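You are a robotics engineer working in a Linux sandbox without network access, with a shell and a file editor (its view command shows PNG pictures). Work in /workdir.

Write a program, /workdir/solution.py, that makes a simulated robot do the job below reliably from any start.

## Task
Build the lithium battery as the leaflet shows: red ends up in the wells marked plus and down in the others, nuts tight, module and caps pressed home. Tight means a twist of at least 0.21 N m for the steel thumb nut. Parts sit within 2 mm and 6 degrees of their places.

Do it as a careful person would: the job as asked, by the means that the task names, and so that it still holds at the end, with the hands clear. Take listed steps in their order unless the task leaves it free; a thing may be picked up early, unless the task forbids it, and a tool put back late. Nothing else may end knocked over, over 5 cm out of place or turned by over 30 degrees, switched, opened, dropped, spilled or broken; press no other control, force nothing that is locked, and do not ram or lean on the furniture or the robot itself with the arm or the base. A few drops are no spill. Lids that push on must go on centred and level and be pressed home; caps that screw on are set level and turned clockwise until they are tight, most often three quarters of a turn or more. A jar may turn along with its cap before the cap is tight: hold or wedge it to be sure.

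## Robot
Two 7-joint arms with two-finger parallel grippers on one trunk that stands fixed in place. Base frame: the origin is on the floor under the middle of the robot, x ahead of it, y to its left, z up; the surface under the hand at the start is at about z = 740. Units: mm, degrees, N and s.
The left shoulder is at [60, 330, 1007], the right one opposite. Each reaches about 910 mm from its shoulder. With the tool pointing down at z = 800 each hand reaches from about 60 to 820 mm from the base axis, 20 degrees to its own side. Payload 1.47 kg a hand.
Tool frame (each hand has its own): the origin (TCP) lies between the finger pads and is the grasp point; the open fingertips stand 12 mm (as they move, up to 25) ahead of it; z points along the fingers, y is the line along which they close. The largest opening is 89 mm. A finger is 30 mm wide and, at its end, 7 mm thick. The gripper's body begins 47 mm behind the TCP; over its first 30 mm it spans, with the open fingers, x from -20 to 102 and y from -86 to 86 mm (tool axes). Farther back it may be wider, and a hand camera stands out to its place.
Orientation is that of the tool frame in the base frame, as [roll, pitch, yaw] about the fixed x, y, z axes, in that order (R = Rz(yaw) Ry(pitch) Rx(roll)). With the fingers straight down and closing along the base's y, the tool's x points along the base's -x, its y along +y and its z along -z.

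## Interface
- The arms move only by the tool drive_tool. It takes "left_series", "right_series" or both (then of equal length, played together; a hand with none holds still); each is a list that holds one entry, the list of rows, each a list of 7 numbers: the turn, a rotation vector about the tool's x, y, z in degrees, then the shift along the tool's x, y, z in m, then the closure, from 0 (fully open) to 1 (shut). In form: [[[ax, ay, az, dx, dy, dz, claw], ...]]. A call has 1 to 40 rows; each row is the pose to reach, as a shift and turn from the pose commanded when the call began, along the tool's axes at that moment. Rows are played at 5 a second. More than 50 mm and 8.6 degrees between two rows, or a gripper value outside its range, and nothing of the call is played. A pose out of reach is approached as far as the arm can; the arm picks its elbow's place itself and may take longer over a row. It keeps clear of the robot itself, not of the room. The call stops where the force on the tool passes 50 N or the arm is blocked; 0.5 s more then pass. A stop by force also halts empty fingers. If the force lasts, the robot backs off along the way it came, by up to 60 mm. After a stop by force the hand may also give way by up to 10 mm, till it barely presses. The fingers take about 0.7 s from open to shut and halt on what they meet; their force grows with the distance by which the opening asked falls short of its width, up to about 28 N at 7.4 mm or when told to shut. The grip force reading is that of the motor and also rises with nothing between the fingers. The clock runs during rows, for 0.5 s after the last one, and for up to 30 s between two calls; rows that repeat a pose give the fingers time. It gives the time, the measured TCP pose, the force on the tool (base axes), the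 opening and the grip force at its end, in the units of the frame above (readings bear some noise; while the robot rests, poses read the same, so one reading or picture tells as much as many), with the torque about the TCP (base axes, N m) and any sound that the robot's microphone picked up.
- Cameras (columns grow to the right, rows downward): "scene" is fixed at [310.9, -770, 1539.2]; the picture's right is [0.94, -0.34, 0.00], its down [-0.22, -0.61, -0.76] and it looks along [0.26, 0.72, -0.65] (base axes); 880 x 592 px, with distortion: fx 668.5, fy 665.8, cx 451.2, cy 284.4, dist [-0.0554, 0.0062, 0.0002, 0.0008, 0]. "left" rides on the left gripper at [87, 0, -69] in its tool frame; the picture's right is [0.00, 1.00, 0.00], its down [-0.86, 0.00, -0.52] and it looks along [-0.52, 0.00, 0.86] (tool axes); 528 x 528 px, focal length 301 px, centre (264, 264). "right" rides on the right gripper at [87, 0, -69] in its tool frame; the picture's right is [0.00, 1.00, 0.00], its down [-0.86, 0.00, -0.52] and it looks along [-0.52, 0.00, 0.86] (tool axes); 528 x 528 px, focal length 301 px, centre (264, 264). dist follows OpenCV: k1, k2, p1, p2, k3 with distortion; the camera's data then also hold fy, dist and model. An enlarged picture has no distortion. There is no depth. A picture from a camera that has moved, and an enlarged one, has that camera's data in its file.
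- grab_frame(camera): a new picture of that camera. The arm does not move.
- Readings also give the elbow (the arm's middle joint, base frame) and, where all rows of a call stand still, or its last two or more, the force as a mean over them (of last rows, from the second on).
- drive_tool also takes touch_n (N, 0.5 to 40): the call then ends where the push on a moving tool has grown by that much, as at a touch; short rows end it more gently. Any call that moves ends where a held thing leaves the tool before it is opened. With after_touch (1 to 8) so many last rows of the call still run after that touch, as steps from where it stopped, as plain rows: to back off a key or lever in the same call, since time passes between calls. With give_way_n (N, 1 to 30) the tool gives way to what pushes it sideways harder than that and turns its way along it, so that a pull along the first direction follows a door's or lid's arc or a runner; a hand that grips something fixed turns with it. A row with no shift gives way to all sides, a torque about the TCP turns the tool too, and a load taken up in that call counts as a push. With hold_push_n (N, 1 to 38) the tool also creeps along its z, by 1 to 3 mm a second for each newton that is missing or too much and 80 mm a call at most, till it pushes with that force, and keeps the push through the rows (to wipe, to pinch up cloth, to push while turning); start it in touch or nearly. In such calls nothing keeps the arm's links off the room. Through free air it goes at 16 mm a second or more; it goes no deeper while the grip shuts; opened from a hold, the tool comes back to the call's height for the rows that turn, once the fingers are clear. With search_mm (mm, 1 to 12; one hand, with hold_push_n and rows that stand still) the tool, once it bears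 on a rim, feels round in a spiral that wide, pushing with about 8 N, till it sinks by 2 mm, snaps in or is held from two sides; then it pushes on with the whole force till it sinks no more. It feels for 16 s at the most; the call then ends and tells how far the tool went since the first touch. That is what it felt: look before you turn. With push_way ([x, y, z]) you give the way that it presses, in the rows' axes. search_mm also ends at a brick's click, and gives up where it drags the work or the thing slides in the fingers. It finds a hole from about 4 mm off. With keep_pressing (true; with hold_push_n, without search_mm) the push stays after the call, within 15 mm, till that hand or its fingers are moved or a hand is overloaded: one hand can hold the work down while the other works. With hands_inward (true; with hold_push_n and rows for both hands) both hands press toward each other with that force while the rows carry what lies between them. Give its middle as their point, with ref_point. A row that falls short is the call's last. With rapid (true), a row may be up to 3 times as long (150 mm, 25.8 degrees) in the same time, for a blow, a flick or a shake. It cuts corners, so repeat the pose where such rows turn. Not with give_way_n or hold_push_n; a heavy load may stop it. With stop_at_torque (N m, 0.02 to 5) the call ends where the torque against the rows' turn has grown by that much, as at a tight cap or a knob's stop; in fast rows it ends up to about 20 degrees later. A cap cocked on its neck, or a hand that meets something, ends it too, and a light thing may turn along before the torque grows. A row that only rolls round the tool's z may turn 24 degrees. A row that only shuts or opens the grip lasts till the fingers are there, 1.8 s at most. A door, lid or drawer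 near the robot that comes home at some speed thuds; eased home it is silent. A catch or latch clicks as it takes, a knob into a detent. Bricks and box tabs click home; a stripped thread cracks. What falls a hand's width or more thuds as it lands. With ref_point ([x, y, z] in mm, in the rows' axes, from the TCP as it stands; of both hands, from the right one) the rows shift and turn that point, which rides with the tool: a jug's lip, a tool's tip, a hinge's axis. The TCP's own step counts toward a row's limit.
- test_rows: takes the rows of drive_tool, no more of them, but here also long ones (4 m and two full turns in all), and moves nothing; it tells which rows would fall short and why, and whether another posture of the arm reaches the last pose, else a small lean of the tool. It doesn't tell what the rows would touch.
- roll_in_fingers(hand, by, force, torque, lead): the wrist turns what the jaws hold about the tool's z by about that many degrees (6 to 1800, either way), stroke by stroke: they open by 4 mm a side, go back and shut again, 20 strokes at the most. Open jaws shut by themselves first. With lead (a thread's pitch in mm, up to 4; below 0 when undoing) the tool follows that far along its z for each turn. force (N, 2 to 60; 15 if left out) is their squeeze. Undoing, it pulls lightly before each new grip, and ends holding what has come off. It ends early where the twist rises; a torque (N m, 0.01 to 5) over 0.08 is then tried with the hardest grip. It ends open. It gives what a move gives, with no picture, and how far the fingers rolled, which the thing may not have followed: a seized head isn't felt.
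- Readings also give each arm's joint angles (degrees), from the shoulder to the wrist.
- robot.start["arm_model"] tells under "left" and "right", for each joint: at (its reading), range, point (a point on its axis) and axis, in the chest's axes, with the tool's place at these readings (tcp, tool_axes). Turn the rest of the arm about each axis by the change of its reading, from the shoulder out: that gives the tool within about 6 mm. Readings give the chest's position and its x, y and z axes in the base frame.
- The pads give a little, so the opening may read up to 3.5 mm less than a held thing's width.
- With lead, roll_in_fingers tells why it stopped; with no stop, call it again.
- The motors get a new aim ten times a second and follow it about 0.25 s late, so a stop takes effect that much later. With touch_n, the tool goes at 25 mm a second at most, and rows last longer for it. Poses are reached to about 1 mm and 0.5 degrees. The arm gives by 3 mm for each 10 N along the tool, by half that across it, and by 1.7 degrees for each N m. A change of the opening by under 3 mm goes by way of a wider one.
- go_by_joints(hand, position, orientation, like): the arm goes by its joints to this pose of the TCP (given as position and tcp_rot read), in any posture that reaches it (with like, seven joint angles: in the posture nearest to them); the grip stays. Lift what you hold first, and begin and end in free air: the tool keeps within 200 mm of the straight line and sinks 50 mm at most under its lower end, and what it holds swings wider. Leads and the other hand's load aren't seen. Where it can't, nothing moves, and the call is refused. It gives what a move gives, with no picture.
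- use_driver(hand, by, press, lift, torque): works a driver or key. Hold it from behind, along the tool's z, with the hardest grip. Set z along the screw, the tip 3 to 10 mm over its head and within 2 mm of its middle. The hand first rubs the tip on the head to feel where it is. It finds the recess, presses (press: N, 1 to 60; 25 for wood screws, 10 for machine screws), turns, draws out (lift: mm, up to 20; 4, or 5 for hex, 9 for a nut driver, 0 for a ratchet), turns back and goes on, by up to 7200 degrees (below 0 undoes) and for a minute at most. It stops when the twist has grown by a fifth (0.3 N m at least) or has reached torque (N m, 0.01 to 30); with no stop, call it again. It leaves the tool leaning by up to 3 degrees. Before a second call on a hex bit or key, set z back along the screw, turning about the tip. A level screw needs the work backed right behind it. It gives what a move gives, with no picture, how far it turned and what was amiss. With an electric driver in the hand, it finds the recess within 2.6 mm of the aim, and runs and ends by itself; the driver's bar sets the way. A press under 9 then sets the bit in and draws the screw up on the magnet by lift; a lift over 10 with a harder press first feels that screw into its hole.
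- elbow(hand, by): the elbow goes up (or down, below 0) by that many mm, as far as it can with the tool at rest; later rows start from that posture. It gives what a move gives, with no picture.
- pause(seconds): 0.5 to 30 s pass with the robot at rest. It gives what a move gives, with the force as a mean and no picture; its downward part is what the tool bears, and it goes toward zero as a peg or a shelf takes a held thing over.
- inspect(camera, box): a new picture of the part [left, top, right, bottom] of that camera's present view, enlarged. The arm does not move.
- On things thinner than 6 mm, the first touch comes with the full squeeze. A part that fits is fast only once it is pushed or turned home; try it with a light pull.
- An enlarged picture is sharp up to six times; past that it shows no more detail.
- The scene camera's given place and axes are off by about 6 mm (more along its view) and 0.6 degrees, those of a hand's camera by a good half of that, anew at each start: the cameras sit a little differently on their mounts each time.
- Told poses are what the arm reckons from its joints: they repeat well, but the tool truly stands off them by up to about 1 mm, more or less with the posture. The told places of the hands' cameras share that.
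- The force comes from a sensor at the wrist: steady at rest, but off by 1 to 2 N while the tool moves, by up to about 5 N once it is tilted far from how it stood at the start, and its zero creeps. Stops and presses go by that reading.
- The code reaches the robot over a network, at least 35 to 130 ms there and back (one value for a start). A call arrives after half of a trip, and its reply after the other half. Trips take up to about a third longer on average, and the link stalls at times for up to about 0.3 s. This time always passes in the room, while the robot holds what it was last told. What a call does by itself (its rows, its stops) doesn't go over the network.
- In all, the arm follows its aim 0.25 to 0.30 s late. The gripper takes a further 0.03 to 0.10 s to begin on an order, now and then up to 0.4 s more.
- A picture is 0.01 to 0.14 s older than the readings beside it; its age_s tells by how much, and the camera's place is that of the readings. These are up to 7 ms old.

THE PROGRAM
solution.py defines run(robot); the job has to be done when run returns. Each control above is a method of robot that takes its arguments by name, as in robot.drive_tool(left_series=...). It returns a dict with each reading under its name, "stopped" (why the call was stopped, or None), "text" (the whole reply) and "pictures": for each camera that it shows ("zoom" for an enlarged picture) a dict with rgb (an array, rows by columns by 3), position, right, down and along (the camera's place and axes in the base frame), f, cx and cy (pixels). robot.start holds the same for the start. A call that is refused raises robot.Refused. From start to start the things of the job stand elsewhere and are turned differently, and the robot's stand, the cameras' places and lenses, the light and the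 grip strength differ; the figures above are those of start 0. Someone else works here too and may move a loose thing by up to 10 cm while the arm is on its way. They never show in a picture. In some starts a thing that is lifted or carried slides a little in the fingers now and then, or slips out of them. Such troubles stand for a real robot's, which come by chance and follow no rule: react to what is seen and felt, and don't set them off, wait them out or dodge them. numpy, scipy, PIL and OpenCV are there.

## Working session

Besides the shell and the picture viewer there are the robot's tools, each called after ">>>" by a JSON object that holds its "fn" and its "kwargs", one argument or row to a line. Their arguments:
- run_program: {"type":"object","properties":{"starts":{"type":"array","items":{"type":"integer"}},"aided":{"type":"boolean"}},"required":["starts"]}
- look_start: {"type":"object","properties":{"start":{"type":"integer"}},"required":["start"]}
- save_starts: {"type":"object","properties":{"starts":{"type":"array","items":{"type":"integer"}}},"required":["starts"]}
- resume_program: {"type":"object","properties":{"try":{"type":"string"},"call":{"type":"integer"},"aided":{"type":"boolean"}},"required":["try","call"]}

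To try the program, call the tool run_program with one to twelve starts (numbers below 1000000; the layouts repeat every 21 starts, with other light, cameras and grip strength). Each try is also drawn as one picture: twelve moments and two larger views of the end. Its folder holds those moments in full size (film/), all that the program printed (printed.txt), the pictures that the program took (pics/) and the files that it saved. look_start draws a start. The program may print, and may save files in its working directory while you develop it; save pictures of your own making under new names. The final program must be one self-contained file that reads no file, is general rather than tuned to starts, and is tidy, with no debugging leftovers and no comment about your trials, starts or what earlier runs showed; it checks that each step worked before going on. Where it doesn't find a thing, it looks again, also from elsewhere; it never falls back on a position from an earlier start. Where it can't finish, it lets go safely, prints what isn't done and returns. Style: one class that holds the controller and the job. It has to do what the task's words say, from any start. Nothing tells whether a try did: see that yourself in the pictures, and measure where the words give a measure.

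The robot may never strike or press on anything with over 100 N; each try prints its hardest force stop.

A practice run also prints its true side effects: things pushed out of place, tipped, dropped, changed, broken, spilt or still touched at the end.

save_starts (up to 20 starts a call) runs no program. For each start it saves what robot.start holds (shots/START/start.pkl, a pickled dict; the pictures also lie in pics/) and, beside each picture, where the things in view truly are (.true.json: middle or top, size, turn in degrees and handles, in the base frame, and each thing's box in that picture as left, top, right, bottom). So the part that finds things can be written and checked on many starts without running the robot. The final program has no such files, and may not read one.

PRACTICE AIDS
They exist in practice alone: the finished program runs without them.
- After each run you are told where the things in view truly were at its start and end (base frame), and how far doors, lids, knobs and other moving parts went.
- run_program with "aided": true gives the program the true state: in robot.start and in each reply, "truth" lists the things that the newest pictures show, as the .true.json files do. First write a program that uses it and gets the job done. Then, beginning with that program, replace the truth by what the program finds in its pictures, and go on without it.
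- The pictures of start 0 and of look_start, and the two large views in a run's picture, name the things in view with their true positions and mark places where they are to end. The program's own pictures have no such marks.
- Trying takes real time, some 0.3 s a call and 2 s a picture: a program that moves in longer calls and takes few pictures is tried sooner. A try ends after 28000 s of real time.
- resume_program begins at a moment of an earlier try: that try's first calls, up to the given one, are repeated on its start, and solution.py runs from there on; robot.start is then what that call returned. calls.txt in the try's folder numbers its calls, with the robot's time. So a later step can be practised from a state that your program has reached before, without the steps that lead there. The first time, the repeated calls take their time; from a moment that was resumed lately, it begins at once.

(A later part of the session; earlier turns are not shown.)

```bash
cd /workdir; cat src/g_job.py
```

```text
    # ------------------------------------------------------------ handling

    @staticmethod
    def backed_off(tool, distance):
        """The tool pose raised by a distance along the planes of its pads."""
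        upward = Z - tool[2, 1] * tool[:3, 1]
        return shifted(distance * upward / max(upward[2], 0.2)) @ tool

    def come_down(self, tool, overshoot=0, target=None):
        """Comes down to a tool pose, by touch where anything is near; returns how far short of it the hand ends."""
        points, load = self.outside(), self.load and self.load.thing
        guard = np.clip(10 - clearance(self.relief_without(load), tool[None], points, 10)[0], 15, 110)
        self.move(raised(self.backed_off(tool, min(guard, 30)), max(guard - 30, 0)))
        if target:
            self.expect(target, [self.look_at(target)], 0.4)
        return self.feel(self.backed_off(tool, min(guard, 30)), self.backed_off(tool, -overshoot)) - overshoot

    def draw_back(self):
        """Raises the hand and its load to the height at which it travels."""
        start = self.backed_off(self.tool(), 30)
        self.move(start, raised(start, max(CRUISE - placed(start, self.outside())[:, 2].min(), 15)))

    def skimming(self, stations, end, relief, margin=6):
        """Tool poses that hold the load just clear of everything, for rows of x, y and progress toward a posture."""
        start = self.read("joint angles")
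        tools = tool_of(self.arms[self.hand], start + stations[:, 2:] * (end - start))
        tools[:, :3, 3] = stations * (1, 1, 0) - spun(tools, self.load.pose[:3, 3])
        return raised(tools, SKIM - clearance(relief, tools, self.outside(), margin)[:, None])

    def fits_arm(self, tools, relief):
        """Which tool poses the arm can take without coming near anything."""
        joints = postures(self.arms[self.hand], tools, slack=3)
        fits = np.isfinite(joints[:, 0])
        fits[fits] = (self.room(self.hand, joints[fits], relief) > -10) & (self.spacing(self.hand, joints[fits]) > -20)
        return fits

    def low_way(self, tool, relief):
        """The way to a tool pose on which the load is least high, and least near to other things and the table's edge."""
        end, ends = self.posture(tool), (np.array([self.tool(), tool]) @ self.load.pose)[:, :2, 3]
        spots = np.r_[ends, lattice(*map(np.arange, ends.min(0) - 130, ends.max(0) + 130, (12, 12)))]
        apart = length(spots[2:, None] - ends)
        stations = np.c_[spots, np.r_[0, 1, apart[:, 0] / apart.sum(1)]]
        tools, wider = (self.skimming(stations, end, relief, margin) for margin in (6, 16))
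        heights = placed(tools @ self.load.pose, self.load.thing.shape.hull)[..., 2].min(1)
        risks = (1 + ((heights - self.floor(stations)) / 30) ** 2 + 0.5 * (self.floor(stations) == TABLE)
                 + np.minimum(wider - tools, 30)[:, 2, 3] / 15 + 1e3 * ~self.fits_arm(tools, relief))
        stations = stations[cheapest_route(spots, heights, risks * np.interp(spots[:, 0] - self.brink, (0, SAFELY_IN), (6, 1)))]
        turn = abs(end - self.read("joint angles")).max()
        run = np.r_[0, np.cumsum(length(np.diff(stations, axis=0) * (1, 1, 1.6 * turn + 0.01)))]
        marks = np.linspace(0, run[-1], 2 * int(run[-1] / 13) + 3)
        tools = self.skimming(np.transpose([np.interp(marks, run, column) for column in stations.T]), end, relief)
        tools[:, 2, 3] = maximum_filter1d(tools[:, 2, 3], 5)
        return tools[::2]

    def carry_to(self, tool, above):
        """Carries the load to a height above a tool pose: low and slowly, so that it has not far to fall."""
        relief = self.relief_without(self.load.thing)
        above = max(above, SKIM - clearance(relief, tool[None], self.outside(), 5)[0])
        way = self.low_way(raised(tool, above), relief)
        way[-1, 2, 3] = max(way[-1, 2, 3], tool[2, 3] + above)
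        if not self.fits_arm(way, relief).all():
            self.draw_back()
            self.travel(raised(tool, self.lift(self.load.thing.kind, tool @ self.load.pose)))
            way = []
        self.move(*way, raised(tool, above), step=16)

    def take(self, move, overshoot=0):
        """Grips a part as planned, after a last look at it; with an overshoot the fingertips feel for the ground."""
        thing = move.thing
        self.use(move.hand)
        self.open_to(move.way.opening)
        thing.pose = move.start
        self.travel(raised(thing.pose @ move.grip, self.lift(thing.kind, thing.pose)))
        views = [self.look(), self.look_at(thing)]
        for other in list(self.things):
            if other.kind in PINCHES and length((other.pose - thing.pose)[:3, 3]) < 170 + other.shape.size:
                self.expect(other, views, 0.45 if other is thing else 0.25)
        tool = thing.pose @ move.grip
        self.failures.append(tool)
        thing.examined = False
        if self.come_down(tool, overshoot, thing) > 2.5:
            raise Trouble(f"the fingers met something on their way to the {thing.kind}")
        self.open_to(move.way.width - 9 if overshoot else 0)
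        if not max(move.way.width - 4.5, 0.8) < self.read("finger_gap") < move.way.width + 2.5:
            self.forget(thing)
            self.mistaken.append(thing.pose[:3, 3])
            raise Trouble(f"the fingers did not close on the {thing.kind}")
        slack = (inverse(self.tool()) @ tool)[:3, 3] * (1, 0, 1)
        self.load = Record(thing=thing, way=move.way, pose=shifted(slack) @ inverse(move.grip), origin=thing.pose)

    def check_load(self, views):
        """Sees how the part sits in the fingers: as it was gripped, slid down a little, or plainly otherwise.

        The divider shows only its edge and is taken to sit as it was gripped.
        """
        thing, tool = self.load.thing, self.tool()
        if thing.kind == "divider":
            return
        self.forget(thing)
        trials = [varied(thing, pose=self.backed_off(tool, -drop) @ self.load.pose) for drop in (0, 4, 8)]
        for trial in trials:
            self.fit([trial], views, 3, GRIPPED, tool)
        best = max(trials, key=lambda trial: trial.quality + 0.1 * (trial is trials[0]))
        if best.quality < 0.45:
            best.pose = thing.pose
            self.fit([best], views, 10, SLID, tool)
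        if best.seen >= 16 and best.quality > 0.7:
            thing.pose, self.load.pose = best.pose, inverse(tool) @ best.pose
        self.things.append(thing)

    def release(self):
        """Lets go of the load and draws back; returns the part."""
        thing, opening, self.load = self.load.thing, self.load.way.opening, None
        self.failures.pop()
        self.open_to(opening)
        self.draw_back()
        return thing

    def put_down(self, pose):
        self.carry_to(pose @ inverse(self.load.pose), 15)
        self.check_load([self.look_at(self.load.thing)])
        self.come_down(pose @ inverse(self.load.pose), 2)
        self.release().pose = pose

    def attempt(self, *steps):
        """Does each of the steps as far as it goes."""
        for step in steps:
            try:
                step()
            except Trouble as trouble:
                print(f"Trouble: {trouble}")

    def recover(self, trouble):
        """Puts back whatever is held, clears the hand and looks everything over again."""
        print(f"Trouble: {trouble}")
        self.attempt(self.get_clear, self.get_clear, self.let_go, self.find_parts)

    def get_clear(self):
        if self.opening[self.hand] == 0 and not self.load:
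            self.open_to(min(self.read("finger_gap") + 12, WIDEST))
        if placed(self.tool(), self.outside())[:, 2].min() < CRUISE - 5:
            self.draw_back()
        if self.load:
            self.put_down(self.load.origin)

    def choose(self, kind, goal):
        """The next move that brings a part of this kind toward the goal.  What may lie anyhow is examined first."""
        things = self.of_kind(kind)
        if not things:
            raise Trouble(f"no {kind} is in sight")
        for thing in things:
            if not thing.examined and (kind in SMALL_PARTS or kind == "cell" and abs(thing.pose[2, 2]) < 0.95):
                self.examine(thing)
        return self.plan(things, goal, [self.handicap(thing, goal) for thing in things])

    def handicap(self, thing, goal):
        """A cell that lies on the holder goes first, then those the right way up, and of them the nearest."""
        if thing.kind != "cell":
            return 0
        wrong = thing.pose[2, 2] > -0.9 if goal[2, 2] < 0 else thing.pose[2, 2] < -0.9
        return 20 * wrong + 3 * (not self.on_holder(thing, (112, 45))) - 60 * self.on_holder(thing)

    def make_room(self):
        """Moves small parts away from beside the holder while the hand can still get at them."""
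        lid = dict(SEATS)["lid"]
        built = Record(pose=self.holder.pose, shape=joined(SHAPES["holder"], SHAPES["lid"], lid))
        relief = relief_of([built, *self.of_kind("tray"), *self.of_kind("leaflet")])
        for thing in [thing for thing in self.things if thing.kind in SMALL_PARTS]:
            if length((thing.pose - built.pose)[:3, 3]) > 260 or self.efforts(thing.kind, thing.pose, relief)[0].min() < 4:
                continue
            if not thing.examined:
                self.examine(thing)
            try:
                move = self.plan([thing], built.pose @ dict(SEATS)[thing.kind], ahead=[built])
            except NoGrip:
                continue
            self.take(move)
            self.put_down(move.end)

    # ------------------------------------------------------------ parts that have fallen awkwardly

    def retrieve(self, kind, goal):
        """Gets hold of a part for which there is no plain plan, or else shoves it to where there is one."""
        for thing in self.of_kind(kind):
            if kind == "divider" and self.pick_up(thing):
                return self.hand_over(goal)
            if self.shove(thing):
                self.forget(thing)
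                raise Trouble(f"the {kind} had to be shoved clear")
        raise Trouble(f"no hand can get at the {kind}")

    def pick_up(self, thing):
        """Takes a fallen divider by its faces or by its long edges; returns whether there is room for that."""
        relief, moves = self.relief_without(thing), []
        for way, hand in product((*PINCHES["divider"], EDGEWISE), HANDS):
            upright = np.flatnonzero((thing.pose @ way.grips)[:, 2, 2] < -0.5)
            tools = thing.pose @ way.grips[upright]
            costs = self.effort(hand, tools, way.points, relief, 140)[0] + way.costs[upright] * (way is EDGEWISE)
            costs += np.clip(8 - clearance(relief, tools, way.points.fingers, 2), 0, 8) * (way is EDGEWISE)
            moves += [Record(thing=thing, hand=hand, way=way, start=thing.pose, grip=grip, cost=cost)
                      for grip, cost in zip(way.grips[upright], costs) if cost < np.inf]
        if moves:
            move = min(moves, key=lambda move: move.cost)
            self.take(move, 9 * (move.way is EDGEWISE))
        return bool(moves)

    def offer(self, goal, obstacle):
        """Holds the divider upright in the air so that the other hand can take it on; returns that hand's move."""
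        thing, giver = self.load.thing, self.hand
        tools = shifted((500, self.holder.pose[1, 3], 1000)) @ rolled([0, 180], 24) @ inverse(self.load.pose)
        tools = tools[self.fits_arm(tools, self.relief_without(thing)) & (tools[:, 2, 2] < 0.1)]
        for tool in tools[np.argsort(tools[:, 1, 2] * self.arms[giver].points[1, 1])][:10]:
            obstacle.pose, upright = tool, levelled(tool @ self.load.pose, 1000)
            thing.pose = upright
            self.things.append(obstacle)
            try:
                move = self.plan([thing], goal, hands=[OTHER[giver]])
            except NoGrip:
                continue
            finally:
                self.forget(obstacle)
            self.travel(tool)
            return move
        raise Trouble("the divider cannot be handed over")

    def hand_over(self, goal):
        """Passes the divider to the other hand, which takes it by its upper edge; returns that move."""
        giver, load = self.hand, self.load
        solids = np.r_[finger_solids(load.way.width), hand_solids(load.way.width)]
        obstacle = Record(kind="hand", shape=shape("hand", [(solids, [np.zeros((0, 16))])], None, None))
        self.draw_back()
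        move = self.offer(goal, obstacle)
        self.things.append(obstacle)
        self.hand, self.load = move.hand, None
        try:
            self.take(move)
        except Trouble:
            self.attempt(self.get_clear, self.rest)
            self.hand, self.load = giver, load
            raise
        finally:
            self.forget(obstacle)
        self.hand, load, self.load = giver, varied(self.load, origin=goal), None
        self.attempt(partial(self.open_to, WIDEST), lambda: self.move(self.tool() @ shifted(-110 * Z)), self.rest)
        self.hand, self.load = move.hand, load
        return move

    def shove(self, thing):
        """Pushes a part with the shut fingertips to the nearest place where it can be gripped, if there is one."""
        relief, crowded, points = self.relief_without(thing), relief_of(self.things), hand_points(0)
        heading, tilt, lean = lattice(np.arange(0, 360, 15), (-15, 0, 15, 30, 45), (-30, -15, 0, 15, 30)).T
        turns = tool_at(0 * Z, heading, tilt) @ turned(X, lean) @ shifted(-fingertip(0) * Z)
        for distance, angle in lattice((25, 50, 90, 140, 200), np.arange(0, 360, 15)):
            self.stay_in_touch()
            way = turned(Z, angle)[:3, 0]
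            steps = shifted(np.outer(np.linspace(0, distance, distance // 12), way))
            if (clearance(relief, steps @ thing.pose, thing.shape.core, 0).min() < 0
                    or way[0] < -0.1 and (steps[-1] @ thing.pose)[0, 3] < self.brink + SAFELY_IN):
                continue
            behind = (spun(thing.pose, thing.shape.hull) @ way).min() - 20
            for hand in HANDS:
                tools = shifted(thing.pose[:3, 3] + behind * way) @ turns
                costs = self.effort(hand, tools, points, crowded, 100)[0]
                for step in shifted(12 * way) @ steps:
                    tools, costs = tools[costs < np.inf], costs[costs < np.inf]
                    costs += self.effort(hand, step @ tools, points, relief, 100)[0]
                if (costs < np.inf).any() and self.efforts(thing.kind, steps[-1] @ thing.pose, relief)[0].min() < np.inf:
                    tool = tools[costs.argmin()]
                    self.use(hand)
                    self.open_to(1)
                    self.travel(raised(tool, 130))
                    if self.come_down(tool) < 6:
                        self.feel(shifted(12 * way) @ steps[-1] @ tool, force=8)
                    self.failures.append(tool)
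                    return True
        return False

    # ------------------------------------------------------------ the job

    def line_up(self, seat):
        """Looks at the holder and at the load, and returns the tool pose that seats the one on the other."""
        views = [self.look(), self.look_at(self.load.thing)]
        self.check_load(views)
        self.find_holder(views)
        return self.holder.pose @ seat @ inverse(self.load.pose)

    def carry(self, seat, above):
        """Carries the load to a height above its seat, wherever the holder stands by then."""
        tool, self.offered = self.holder.pose @ seat @ inverse(self.load.pose), True
        for _ in range(3):
            self.carry_to(tool, above)
            expected, tool = tool, self.line_up(seat)
            if length((tool - expected)[:3, 3]) < 3.5:
                return tool
        raise Trouble("the holder does not stay in its place")

    def lower_onto(self, seat, above, within, step=4.5):
        """Lowers the load by touch till it is within a height of its seat, trying a little aside if it is not."""
        for nudge in NUDGES:
            tool = shifted(nudge) @ self.carry(seat, above)
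            end = raised(tool, -2)
            if (self.feel(raised(tool, above - 2), end, step=step) < within + 2
                    or self.feel(end, force=8, step=1.5) < within + 2):
                return
        raise Trouble(f"the {self.load.thing.kind} does not go into its place")

    def sits(self, kind, seat):
        """Whether a part is seen in its place, from where the hand is or from two more sides; the divider from aside."""
        thing = Record(kind=kind, shape=SEATED[kind], pose=self.holder.pose @ seat)
        for wish in (None, (0, 0), (0, 55))[kind == "divider":]:
            if wish:
                self.aim(thing.pose[:3, 3], 280, *wish)
            views = [self.look(), self.look_at(thing)]
            self.things.append(thing)
            self.follow(self.holder, views)
            self.forget(thing)
            thing.pose = goal = self.holder.pose @ seat
            there = self.follow(thing, views, 4, (3, 3, 0.3, 2, 2, 2))
            if there and length((thing.pose - goal)[:3, 3]) < 2.5 and angle_between(thing.pose[:3, 2], goal[:3, 2]) < 5:
                return True
        return False

    def confirm(self, thing, seat):
        self.forget(thing)
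        if not self.sits(thing.kind, seat):
            raise Trouble(f"the {thing.kind} does not sit in its place")
        self.attach(thing.kind, seat)

    def attach(self, kind, seat):
        """Makes a part in its place a piece of the holder."""
        self.seated.append((kind, seat))
        self.to_come[kind] -= 1
        self.offered = False
        self.holder.shape = joined(self.holder.shape, SEATED[kind], seat)

    def fit_cell(self, seat):
        self.lower_onto(seat, 32, 4)
        self.confirm(self.release(), seat)

    def fit_divider(self, seat):
        """Sets one corner into its slot first, and slides it against the slot's end so that the other corner clears."""
        for nudge in NUDGES[1:4]:
            tool, free = shifted(nudge) @ self.carry(seat, 50), self.read("ft_force")
            across, along = self.holder.pose[:3, :2].T
            along = along * np.sign(along @ tool[:3, 2] + 1e-3)
            dipped = about(tool, 4 * np.cross(Z, along), self.holder.pose[:3, 3] + 100 * along + 9 * Z)
            if self.feel(*[shifted(height * Z - 3 * along) @ dipped for height in (42, 24)]) > 3:
                continue
            centred = shifted(0.45 * ((self.read("ft_force") - free) @ across) * across)
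            dipped, tool = centred @ dipped, centred @ tool
            self.move(shifted(24 * Z + along) @ dipped, shifted(21 * Z + 0.5 * along) @ tool, step=2, dwell=2)
            if self.feel(raised(tool, -1), force=7) < 9:
                return self.confirm(self.release(), seat)
        raise Trouble("the divider does not go into its slots")

    def fit_lid(self, seat):
        self.lower_onto(seat, 26, 2.5)
        self.confirm(self.release(), seat)

    def fit_module(self, seat):
        self.lower_onto(seat, 20, 12, step=2)
        self.snap_home(seat, 22, search_mm=3)

    def fit_cap(self, seat):
        self.lower_onto(seat, 25, 4, step=3)
        self.snap_home(seat, 15)

    def snap_home(self, seat, force, **options):
        """Presses the load till it snaps; if no snap is heard, the fingertips press it once more."""
        if not self.snaps:
            self.press(force, **options)
        thing = self.release()
        if not self.snaps:
            self.follow(thing, [self.look_at(thing)], 6, LOOSE)
            if length((thing.pose - self.holder.pose @ seat)[:2, 3]) > 3:
                raise Trouble(f"the {thing.kind} has missed its place")
            self.press_top(thing.kind, seat)
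        self.confirm(thing, seat)

    def press_top(self, kind, seat):
        """Presses a part home with the shut fingertips."""
        top = (self.holder.pose @ seat)[:3, 3] + SHAPES[kind].hull[:, 2].max() * Z
        self.use_nearer(top)
        tools = tool_at(top, self.bearing(top), np.array([0, 8, 16, 24])) @ shifted(-fingertip(0) * Z)
        tool = tools[np.isfinite(postures(self.arms[self.hand], raised(tools, 60))[:, 0]).argmax()]
        tool = raised(tool, 15 * abs(tool[2, 0]))
        self.open_to(0)
        self.travel(raised(tool, 40))
        self.move(raised(tool, 14))
        self.feel(raised(tool, -2), step=2)
        self.press(30)
        short = self.tool()[2, 3] - tool[2, 3]
        self.draw_back()
        self.open_to(50)
        if not self.snaps and short > 1.5:
            raise Trouble(f"the {kind} does not snap home")

    def take_over(self, kind, seat):
        """Accepts a part that has got into its place in spite of trouble; returns whether there is one."""
        goal, known = self.holder.pose @ seat, self.things
        self.things = [thing for thing in known if thing.kind != kind or length((thing.pose - goal)[:3, 3]) > 15]
        if kind == "nut" or not self.sits(kind, seat):
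            self.things, self.offered = known, False
            return False
        if kind in SMALL_PARTS:
            self.press_top(kind, seat)
        self.attach(kind, seat)
        return True

    def bring(self, kind, seat):
        """Brings one part into its place, by way of stops if need be."""
        if self.offered and self.take_over(kind, seat):
            return None
        for _ in range(8):
            goal = raised(self.holder.pose @ seat, 6 * (kind == "divider"))
            try:
                move = self.choose(kind, goal)
                self.take(move)
            except NoGrip:
                move = self.retrieve(kind, goal)
            if move.final:
                self.snaps = 0
                return getattr(self, "fit_" + kind.split()[-1])(seat @ inverse(goal) @ move.end)
            self.put_down(move.end)
        raise Trouble(f"the {kind} was set down too often")

    # ------------------------------------------------------------ nuts

    def round_nut(self, centre):
        """The tool pose round a nut, wound back for a clockwise stroke."""
        return tool_at(centre + 22.8 * Z, self.bearing(centre) + STROKE / 2)

    def roll(self, angle, gap, pace=23.9, **options):
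        """Sets the fingers, and then rolls the tool about its z; clockwise it follows the thread."""
        angles = np.linspace(0, angle, int(abs(angle) / pace) + 2)
        return self.drive(np.outer(angles, [0, 0, 1, 0, 0, PITCH / 360 * (angle > 0)]), gap, **options)

    def stroke(self, angle, gap=23, **options):
        """Turns the nut between the fingers, opens them and winds back; returns whether the turn was stopped."""
        start = self.aimed[self.hand]
        stopped = self.roll(angle, gap, **options)["stopped"]
        self.roll(60 - (turn_of(inverse(start) @ self.aimed[self.hand])[2] + 60) % 360, NUT_OPENING)
        return stopped

    def fit_nut(self, seat):
        """Sets a nut on its stud and turns it till the thread holds it against a light pull."""
        goal = self.holder.pose @ seat
        winding = turn_of(self.round_nut(goal[:3, 3]) @ self.load.pose @ inverse(goal))[2]
        self.lower_onto(raised(seat, THREAD_LENGTH) @ turned(Z, winding), 14, 5, step=2)
        self.press(5, search_mm=3)
        load, self.load = self.load, None
        self.stroke(STROKE, 0, pace=8, hold_push_n=2, ref_point=load.pose[:3, 3].tolist())
        tool = self.round_nut(load.thing.pose[:3, 3])
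        for _ in range(3):
            self.move(tool)
            self.stroke(STROKE, hold_push_n=2)
            self.move(tool)
            self.open_to(0)
            if self.move(raised(tool, 3), step=0.5, dwell=2, touch_n=3):
                self.open_to(NUT_OPENING)
                self.draw_back()
                self.forget(load.thing)
                return self.attach("nut", seat)
            self.feel(raised(tool, -1), step=1)
            self.open_to(NUT_OPENING)
        self.open_to(0)
        self.load, load.pose = load, inverse(tool) @ shifted(load.thing.pose[:3, 3])
        raise Trouble("the nut does not take the thread")

    def gauge_nut(self, seat):
        """Looks at a nut on its stud from two sides; returns its middle and how far it is above the lid."""
        for _ in range(3):
            centre, views = (self.holder.pose @ seat)[:3, 3], []
            if np.isnan(postures(self.arms[self.hand], raised(self.round_nut(centre), 50))[0]):
                self.use(OTHER[self.hand])
            self.open_to(NUT_OPENING)
            for turn in (180, 0):
                self.travel(raised(self.round_nut(centre), 50) @ turned(Z, turn))
                views += [self.look(), self.look(centre, 50)]
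            self.find_holder(views)
            lid, nut = (Record(kind=kind, shape=SHAPES[kind], pose=self.holder.pose @ pose)
                        for kind, pose in (("lid", dict(SEATS)["lid"]), ("nut", raised(seat, 3))))
            if (length(nut.pose[:3, 3] - centre) < 15 and self.follow(lid, views, 3, (1, 1, 1, 1, 0.3, 1))
                    and self.follow(nut, views, 6, (1, 1, 6, 1, 1, 0.1))):
                return nut.pose[:3, 3], (inverse(lid.pose) @ nut.pose)[2, 3] + LID_SEAT - seat[2, 3]
        raise Trouble("the nut cannot be seen on its stud")

    def run_down(self, seat):
        """Turns a nut till it is just above the lid: one nut alone would lever the lid's other end up."""
        for _ in range(5):
            centre, gap = self.gauge_nut(seat)
            if gap < 1.3:
                return
            self.come_down(self.round_nut(centre))
            angle = (gap - 0.75) / PITCH * 360
            for share in np.diff(np.r_[0:angle:STROKE, angle]):
                self.stroke(share)
            self.draw_back()
        raise Trouble("the nut does not run down")

    def twist(self):
        """The greatest steady twist that the nut stands while the pads creep over one of its teeth."""
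        start, loose, twists = self.aimed[self.hand], self.read("moment")[2], [0]
        while len(twists) < 13 and max(twists) < FIRM - 0.04:
            self.drive([[0, 0, 0, 0, 0, 0]] + [[0, 0, 3, 0, 0, 0]] * 3, 0)
            twists.append(self.read("moment")[2] - loose)
        self.open_to(NUT_OPENING)
        self.move(start)
        return max(twists)

    def tighten(self, seat):
        """Turns a nut till it bears, then as firmly as the fingers can, and feels that it is tight."""
        self.come_down(self.round_nut(self.gauge_nut(seat)[0]))
        for _ in range(5):
            if self.stroke(STROKE, 0, pace=8, stop_at_torque=BEARING):
                break
        for _ in range(3):
            self.stroke(STROKE, 0, pace=8, stop_at_torque=FIRM)
            if self.twist() > TIGHT:
                return self.draw_back()
        raise Trouble("the nut does not get tight")

    # ------------------------------------------------------------ the whole

    def persist(self, step, *arguments):
        for _ in range(8):
            try:
                return step(*arguments)
            except Trouble as trouble:
                self.recover(trouble)
        raise Trouble("a step failed again and again")

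    def steps(self):
        """The job in the leaflet's order: what each step achieves, its method and its arguments."""
        first, second = (seat for kind, seat in SEATS if kind == "nut")
        steps = []
        for kind, seat in SEATS:
            steps += [("", self.make_room)] * (kind == "cell")
            steps += [(f"{kind} in its place", self.bring, kind, seat)]
            steps += [("nut run down", self.run_down, seat)] * (kind == "nut")
            steps += [("nut tight", self.tighten, each) for each in (second, first, second) if seat is second]
        return steps

    def let_go(self):
        """Sets down what is still held, right below the hand."""
        if self.load:
            tool = self.tool()
            self.feel(raised(tool, TABLE - placed(tool, self.outside())[:, 2].min()), step=9)
            self.release()

    def build(self):
        steps = self.steps()
        self.attempt(self.unfold)
        try:
            self.find_station()
            self.persist(self.find_parts)
            for name, *step in steps[len(self.done):]:
                self.persist(*step)
                self.done.append(name)
        except Trouble as trouble:
            left = Counter(name for name, *_ in steps[len(self.done):] if name)
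            print(f"Stopped, as {trouble}.  Not done:", ", ".join(f"{name} ({count} x)" for name, count in left.items()))
        self.attempt(self.get_clear, self.let_go, self.rest)


def run(robot):
    BatteryBuilder(robot).build()
```

```bash
cd /workdir; cat src/d_find.py src/e_look.py
```

```text
    def floor(self, points):
        """The height of the bare table or tray under points."""
        board, on_tray = SHAPES["tray"].solids[0], np.ones(points.shape[:-1], bool)
        for tray in self.of_kind("tray"):
            on_tray = (abs(placed(inverse(tray.pose), points)[..., :2]) < board[3:5]).all(-1)
        return TABLE + 2 * board[5] * on_tray

    def of_kind(self, kind):
        return [thing for thing in self.things if thing.kind == kind]

    def forget(self, thing):
        self.things = [other for other in self.things if other is not thing]

    def stands_out(self, model, spots, view):
        """How much more of the model's cue colour each spot shows than its surroundings."""
        self.stay_in_touch()
        around, back = turned(Z, np.arange(0, 360, 45))[:, :3, 0], inverse(self.camera(view))
        probes = np.r_[[0 * Z], around[::2] * model.step, around * 1.25 * model.size]
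        points, strength = placed(back, spots), np.zeros(len(spots))
        inside = np.flatnonzero(np.isfinite(self.colours(view, points)[:, 0]))
        for batch in np.array_split(inside, len(inside) // 20000 + 1):
            values = self.colours(view, points[batch, None] + spun(back, probes))
            steps = self.contrast(values[:, :5, None] - values[:, None, 5:], model.cue)
            strength[batch] = np.nan_to_num(np.sort(steps, -1)[..., 2]).max(-1)
        return strength

    def patch(self, model, views):
        """The level pose whose y runs along the points that show a model's cue colour from several places."""
        spots = lattice(*map(np.arange, (self.brink, self.walls[1] - 1300, TABLE), (*self.walls, CRUISE), (6, 6, 6)))
        votes = np.zeros(len(spots))
        for last, view in zip([None, *views], views):
            if not last or length((view.tool - last.tool)[:3, 3]) > 1:
                colours = self.colours(view, placed(inverse(self.camera(view)), spots)) - np.nanmedian(view.image, (0, 1))
                votes += np.nan_to_num(np.interp(colours @ model.cue, (0.4, 0.45), (-0.5, 1)))
        spots = spots[votes >= min(2, np.partition(votes, -20)[-20])]
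        spots = spots[np.argsort(length(spots - np.median(spots, 0)))[:len(spots) * 19 // 20]]
        x, y = np.linalg.eigh(np.cov(spots[:, :2].T))[1][:, 0]
        return frame(np.degrees(np.arctan2(y, x)) * Z, spots.mean(0))

    def spots(self, model, centre, radius, home):
        """The places near a point where a thing may rest on the floor or, if it has fallen, have its middle."""
        spots = lattice(*[c + np.arange(-r, r + 1, model.step) for c, r in zip(centre, np.resize(radius, 2))], [0.0])
        spots = spots[spots[:, 0] > self.brink + 5]
        if model.haunt:
            spots = spots[(abs(placed(inverse(home), spots))[:, :2] < model.haunt).all(1)]
        floor = self.floor(spots) if model.kind not in ("tray", "leaflet") else np.full(len(spots), TABLE)
        relief = relief_of([thing for thing in self.things if not (model.fallen and thing.kind == "leaflet")])
        if not model.fallen:
            return (spots + np.outer(floor, Z))[(under(relief, spots, 6) < floor + 12.5) | (model.cue is None)]
        supports = np.array([under(relief, spots, int(share * model.size)) for share in (0, 0.3, 0.6, 1)])
        heights, levels = -spun(model.rests, model.hull)[..., 2].min(1), np.arange(TABLE, CRUISE + 20, model.step)
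        above = levels - supports[..., None]
        held = ((above > heights.min() - model.step / 2) & (above < heights.max() + model.step / 2)).any(0)
        spot, level = np.nonzero(held & (supports[-1] > floor + 2)[:, None])
        return spots[spot] + np.outer(levels[level], Z)

    def candidates(self, model, views, centre, radius):
        """Spots and turns in which a thing may rest, how well each pair explains the views, and each spot's promise."""
        known = [(thing.kind, placed(thing.pose, corners)) for thing in self.things for corners in thing.shape.corners
                 if not (model.fallen and thing.kind in BASES)]
        known = [points for name, points in known if name != "tray" or points[:, 2].max() > TRAY_TOP + 8]
        views = [self.blanked(view, known) for view in views]
        home = np.eye(4) if not model.haunt else self.holder.pose if model.cue is None else self.patch(model, views)
        spots, turns = self.spots(model, centre, radius, home), home @ model.rests
        turns[:, :2, 3], cues = 0, np.ones(len(spots))
        turns[:, 2, 3] = 0 if model.fallen else -spun(turns, model.hull)[..., 2].min(1)
        if model.cue is not None and len(spots):
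            alike = [placed(self.holder.pose @ seat, model.hull) for kind, seat in self.seated if kind == model.kind]
            cues = [self.stands_out(model, spots + turns[:, 2, 3].mean() * Z, self.blanked(view, alike)) for view in views]
            cues = np.sort(cues, 0)[-2:].sum(0)
            best = np.argsort(-cues)[:min(200000 // len(turns), (cues > 0.3).sum())]
            spots, cues = spots[best], cues[best]
        scores = self.evidence(model, turns, spots, views, 0.7 * model.step)
        return spots, turns, scores, scores.max(1) * np.sqrt(np.clip(cues, 1, 6))

    def trials(self, model, views, count, spots, turns, scores, promise):
        """The best fit in each of the most promising places."""
        trials, axes = [], turns[:, :3, [2] if model.rotary else [0, 2]].swapaxes(1, 2)
        for tries in range(14 + 2 * count):
            enough = tries > (1 if model.size > 100 else 2 + 2 * count) and sum(t.quality > 0.7 for t in trials) >= count
            if enough or promise.max(initial=0) < 0.1:
                break
            near = np.flatnonzero(length(spots - spots[promise.argmax()]) < 0.5 * model.size + 2 * model.step)
            local, least, rivals = scores[near], 0.6 * scores[near].max(), []
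            scores[near], promise[near] = 0, 0
            while len(rivals) < (6 if count < 3 else 3) and local.max() > least:
                spot, turn = np.unravel_index(local.argmax(), local.shape)
                rivals.append(self.polish(model, shifted(spots[near[spot]]) @ turns[turn], views))
                same_place = length((spots[near] - spots[near[spot]]) * (1, 1, 3)) < 30
                local[np.ix_(same_place, angle_between(axes, axes[turn]).max(1) < min(9 * model.step, 32))] = 0
            trials += sorted(filter(self.possible, rivals), key=lambda thing: thing.merit)[-1:]
        return trials

    def search(self, models, views, centre, radius, count=1):
        """Up to `count` further things like one of the models that the views show within `radius` of a point."""
        found, trials = [], []
        for model in models:
            trials += self.trials(model, views, count, *self.candidates(model, views, centre, radius))
        for trial in trials:
            trial.merit *= 0.4 ** sum(length(trial.pose[:3, 3] - place) < 15 for place in self.mistaken)
        for trial in sorted(trials, key=lambda trial: -trial.merit):
            if len(found) < count and not any(self.overlap(trial, thing) for thing in found):
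                found.append(trial)
        return found

    def models(self, kind):
        """The ways to look for a thing: once the work has begun, a part may also have fallen anyhow."""
        if self.surveys > 1 and kind in FALLEN:
            return [SHAPES[kind], FALLEN[kind]] + [TOPPLED] * (kind == "divider")
        return [SHAPES[kind]]

    def polish(self, model, pose, views):
        """Refines a rough pose on its rest, or off it where that fits clearly better."""
        spots = pose[:3, 3] + lattice(*[np.linspace(-0.6, 0.6, 5) * model.step] * 2, [0])
        turns = turned(Z, np.linspace(-1, 1, 7) * np.degrees(1.2 * model.step / model.size)) @ shifted(-pose[:3, 3]) @ pose
        scores = self.evidence(model, turns, spots, views, 0.4 * model.step)
        spot, turn = np.unravel_index(scores.argmax(), scores.shape)
        thing = Record(kind=model.kind, shape=model, pose=shifted(spots[spot]) @ turns[turn], examined=False)
        self.fit([thing], views, *((model.step, LOOSE) if model.fallen else (0.6 * model.step, RESTING)))
        if model.kind in FALLEN and 0.25 < thing.quality < 0.85:
            leaning = varied(thing)
            self.fit([leaning], views, model.step, LOOSE)
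            if leaning.quality > max(thing.quality + 0.12, 0.6):
                return leaning
        return thing

    def possible(self, thing):
        return (thing.quality > 0.45 and thing.seen > 12 and thing.pose[0, 3] > self.brink
                and not any(self.overlap(thing, other) for other in self.things))

    @staticmethod
    def overlap(thing, other):
        """Whether a good part of a thing lies inside another; the thin lid is given some room below it."""
        points = placed(inverse(other.pose) @ raised(thing.pose, 5 * (thing.kind == "lid")), thing.shape.core)
        solids = other.shape.solids[:1 if other.kind == "tray" else None, None]
        offsets = abs(points - solids[..., :3]) / solids[..., 3:6]
        inside = (offsets < 1).all(-1) & (length(offsets[..., :2]) * solids[..., 6] < 1)
        return inside.any(0).mean() > 0.12


    def follow(self, thing, views, reach=4, doubt=RESTING, axes=np.eye(4), least=0.5):
        """Refits a thing where it was.  True if it is there, False if not, None if the views show too little of it."""
        before = thing.pose
        self.fit([thing], views, reach, doubt, axes)
        if thing.seen < 16 or thing.quality < least:
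            thing.pose = before
        return None if thing.seen < 16 else bool(thing.quality >= least)

    def expect(self, thing, views, least):
        if self.follow(thing, views, least=least) is False:
            self.forget(thing)
            raise Trouble(f"the {thing.kind} is not where it was")

    # ------------------------------------------------------------ looking around

    def look(self, centre=None, radius=None):
        """A view from the working hand's camera, enlarged to a ball around a point if one is given."""
        if not self.settled:
            self.call("pause", seconds=0.5)
        eye = self.eye[self.hand]
        middle, half = np.full(2, eye.half), eye.half
        if centre is not None:
            local = placed(inverse(self.tool() @ eye.pose @ self.mount[self.hand]), centre)
            half = int(np.clip(eye.f * radius / local[2], eye.half / 6, eye.half))
            middle = np.clip(middle + local[:2] * eye.f / local[2], half, 2 * eye.half - half).round()
        box = np.r_[middle - half, middle + half].astype(int).tolist()
        picture = self.call("inspect", camera=self.hand, box=box)["pictures"]["zoom"]
        return self.make_view(picture, self.hand, self.tool(), float(self.read("finger_gap")))

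    def look_at(self, thing, margin=30):
        return self.look(thing.pose[:3, 3], thing.shape.size + margin)

    def bearing(self, point):
        """The heading in which the arm stretches out toward a point."""
        return np.degrees(np.arctan2(*(point - self.arms[self.hand].points[1])[1::-1]))

    def aim(self, target, distance, heading, tilt, thing=None):
        """Points the camera at a target from a free and unhidden place, near to a wished heading and tilt.

        The heading counts from the way that the arm stretches out.
        """
        arm, eye, relief = self.arms[self.hand], self.eye[self.hand].pose, self.relief_without(thing)
        choices = lattice(np.arange(-120, 121, 15), np.arange(-15, 61, 7.5))
        tools = tool_at(target, self.bearing(target) + choices[:, 0], choices[:, 1]) @ shifted(-placed(eye, distance * Z))
        joints = postures(arm, tools)
        tools, choices, joints = (values[np.isfinite(joints[:, 0])] for values in (tools, choices, joints))
        sight = np.linspace(target, (tools @ eye)[:, :3, 3], 40)[3:]
        free = ((clearance(relief_of(self.things), tools, self.outside(), 20) > 25)
                & (self.room(self.hand, joints, relief) > 10) & (self.spacing(self.hand, joints) > 10))
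        if not free.any():
            raise Trouble(f"the {self.hand} camera cannot be aimed at {target.round()}")
        cost = length((choices - (heading, tilt)) / (30, 15)) + 4 * (under(relief, sight, 8) > sight[..., 2]).any(0)
        self.travel(tools[free][cost[free].argmin()])

    def use_nearer(self, point):
        if length((point - self.arms[self.hand].points[1])[:2]) > 560:
            self.use(min(HANDS, key=lambda hand: length(point - self.arms[hand].points[1])))

    def unfold(self):
        """Takes both arms out of their first postures, the left one away from the wall beside it."""
        self.hand = "right"
        self.go(postures(self.arms["right"], tool_at((450, -200, 1190), 0, 10)))
        self.hand = "left"
        self.go(self.read("joint angles") + (20, 0, 0, 0, 0, 0, 30))
        self.go(postures(self.arms["left"], tool_at((520, 200, 1100))))
        self.go(self.arms["left"].rest)

    def find_station(self):
        """Finds the holder and its lid, and calibrates the cameras on them."""
        self.hand, views = "right", []
        for place in ((450, -200, 1190), (560, -60, 1150), (400, 0, 1150), (600, -250, 1150)):
            if views:
                self.travel(tool_at(place, 0, 10))
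            views.append(self.look())
            self.things = []
            for holder in self.search([SHAPES["holder"]], views, (590, -10), 200):
                self.things = [holder]
                self.things += self.search([SHAPES["lid"]], views, placed(holder.pose, -160 * X)[:2], 170)
            if len(self.things) == 2:
                break
        else:
            raise Trouble("the holder and its lid were not found")
        self.holder, lid = self.things
        self.walls, self.brink = self.holder.pose[:2, 3] + (415, 655), self.holder.pose[0, 3] - 285
        for hand in HANDS[::-1]:
            self.use(hand)
            views = []
            for thing, heading, tilt in ((lid, 90, 7), (lid, 0, 0), (self.holder, 0, 38), (lid, -90, 7)):
                self.aim(thing.pose[:3, 3] + 20 * Z, 330, heading, tilt, thing)
                views.append(self.look_at(thing, 60))
            for reach in (10, 4):
                for thing in self.things:
                    thing.pose = levelled(thing.pose, TRAY_TOP)
                self.fit(self.things, views, reach, RESTING, hand=hand)
            self.align_readings(views)

    def align_readings(self, views):
        """Splits the offset between told camera and told tool into the camera's place and a bias of the readings."""
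        slopes = np.vstack([np.c_[view.tool[:3, :3], X, Y] for view in views])
        offsets = np.concatenate([(view.told - view.tool)[:3, 3] for view in views])
        self.eye[self.hand].pose[:3, 3], self.bias[self.hand][:2] = np.split(np.linalg.lstsq(slopes, offsets)[0], [3])

    def survey(self):
        """Looks over the table, from other places each time, and returns the things that it newly finds."""
        aside, wishes = SURVEYS[self.surveys % len(SURVEYS)]
        self.surveys += 1
        views, middle = [], self.holder.pose[:3, 3] - 55 * X
        for tray in self.of_kind("tray"):
            middle = tray.pose[:3, 3] + 20 * X
        for hand in (self.hand, OTHER[self.hand]):
            self.use(hand)
            self.open_to(WIDEST)
            centre = middle + np.sign(self.arms[hand].points[1, 1]) * aside * Y
            for heading, tilt in wishes:
                self.aim(centre + 90 * Z, 450, heading, tilt)
                views += [self.look()] + [self.look(centre + offset, 140) for offset in lattice((-120, 120), (-120, 120), [0])]
        for thing in list(self.things):
            if thing is not self.holder and self.follow(thing, views) is False:
                self.forget(thing)
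        known = list(self.things)
        for kind, count in self.to_come.items():
            offset, radius = {"tray": (-20, 130), "leaflet": (240, (90, 350))}.get(kind, (0, (270, aside + 275)))
            if kind == "holder":
                self.attempt(partial(self.find_holder, views))
            elif len(self.of_kind(kind)) < count:
                self.things += self.search(self.models(kind), views, (middle + offset * X)[:2], radius,
                                           count - len(self.of_kind(kind)))
        return [thing for thing in self.things if all(thing is not other for other in known)]

    def find_parts(self):
        """Surveys the table till all parts are known, three times at most.  What turns up late is examined."""
        for _ in range(3):
            for thing in self.survey():
                if self.surveys > 1 and thing.kind in FALLEN:
                    self.attempt(partial(self.examine, thing))
            if all(len(self.of_kind(kind)) == count for kind, count in self.to_come.items()):
                return
        if not self.of_kind("tray"):
            raise Trouble("the tray was not found")

    def find_holder(self, views):
        """Follows the holder with all that is built on it, and looks around for it if it has been moved."""
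        self.holder.pose = levelled(self.holder.pose, TRAY_TOP)
        there = self.follow(self.holder, views)
        if there is False:
            self.forget(self.holder)
            found = self.search([self.holder.shape], views, self.holder.pose[:2, 3], 130)
            self.things.append(self.holder)
            if not found:
                raise Trouble("the holder is not where it was")
            self.holder.pose = found[0].pose
        return there is not None

    def examine(self, thing):
        """Finds out from close by how a small part lies."""
        place, views = thing.pose[:3, 3], []
        self.use_nearer(place)
        self.forget(thing)
        for wishes, least in ((((50, 0), (-50, 0)), 0.78), (((-110, 7), (0, 45), (110, 7)), 0.52)):
            for heading, tilt in wishes:
                self.aim(place, 250, heading, tilt)
                views.append(self.look(place, thing.shape.size + 45))
            self.fit([thing], views, 4, LOOSE)
            models = self.models(thing.kind) + [refined(SHAPES[thing.kind])]
            rivals = [rival for model in models for rival in self.search([model], views, place[:2], 20)]
            for rival in sorted(rivals, key=lambda rival: rival.quality)[-1:]:
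                if rival.quality > thing.quality - 0.12:
                    thing.pose, thing.quality, thing.seen = rival.pose, rival.quality, rival.seen
            if thing.quality > least and self.possible(thing):
                thing.examined = True
                return self.things.append(thing)
        self.mistaken.append(place)
        raise Trouble(f"the {thing.kind} is not where it was")
```

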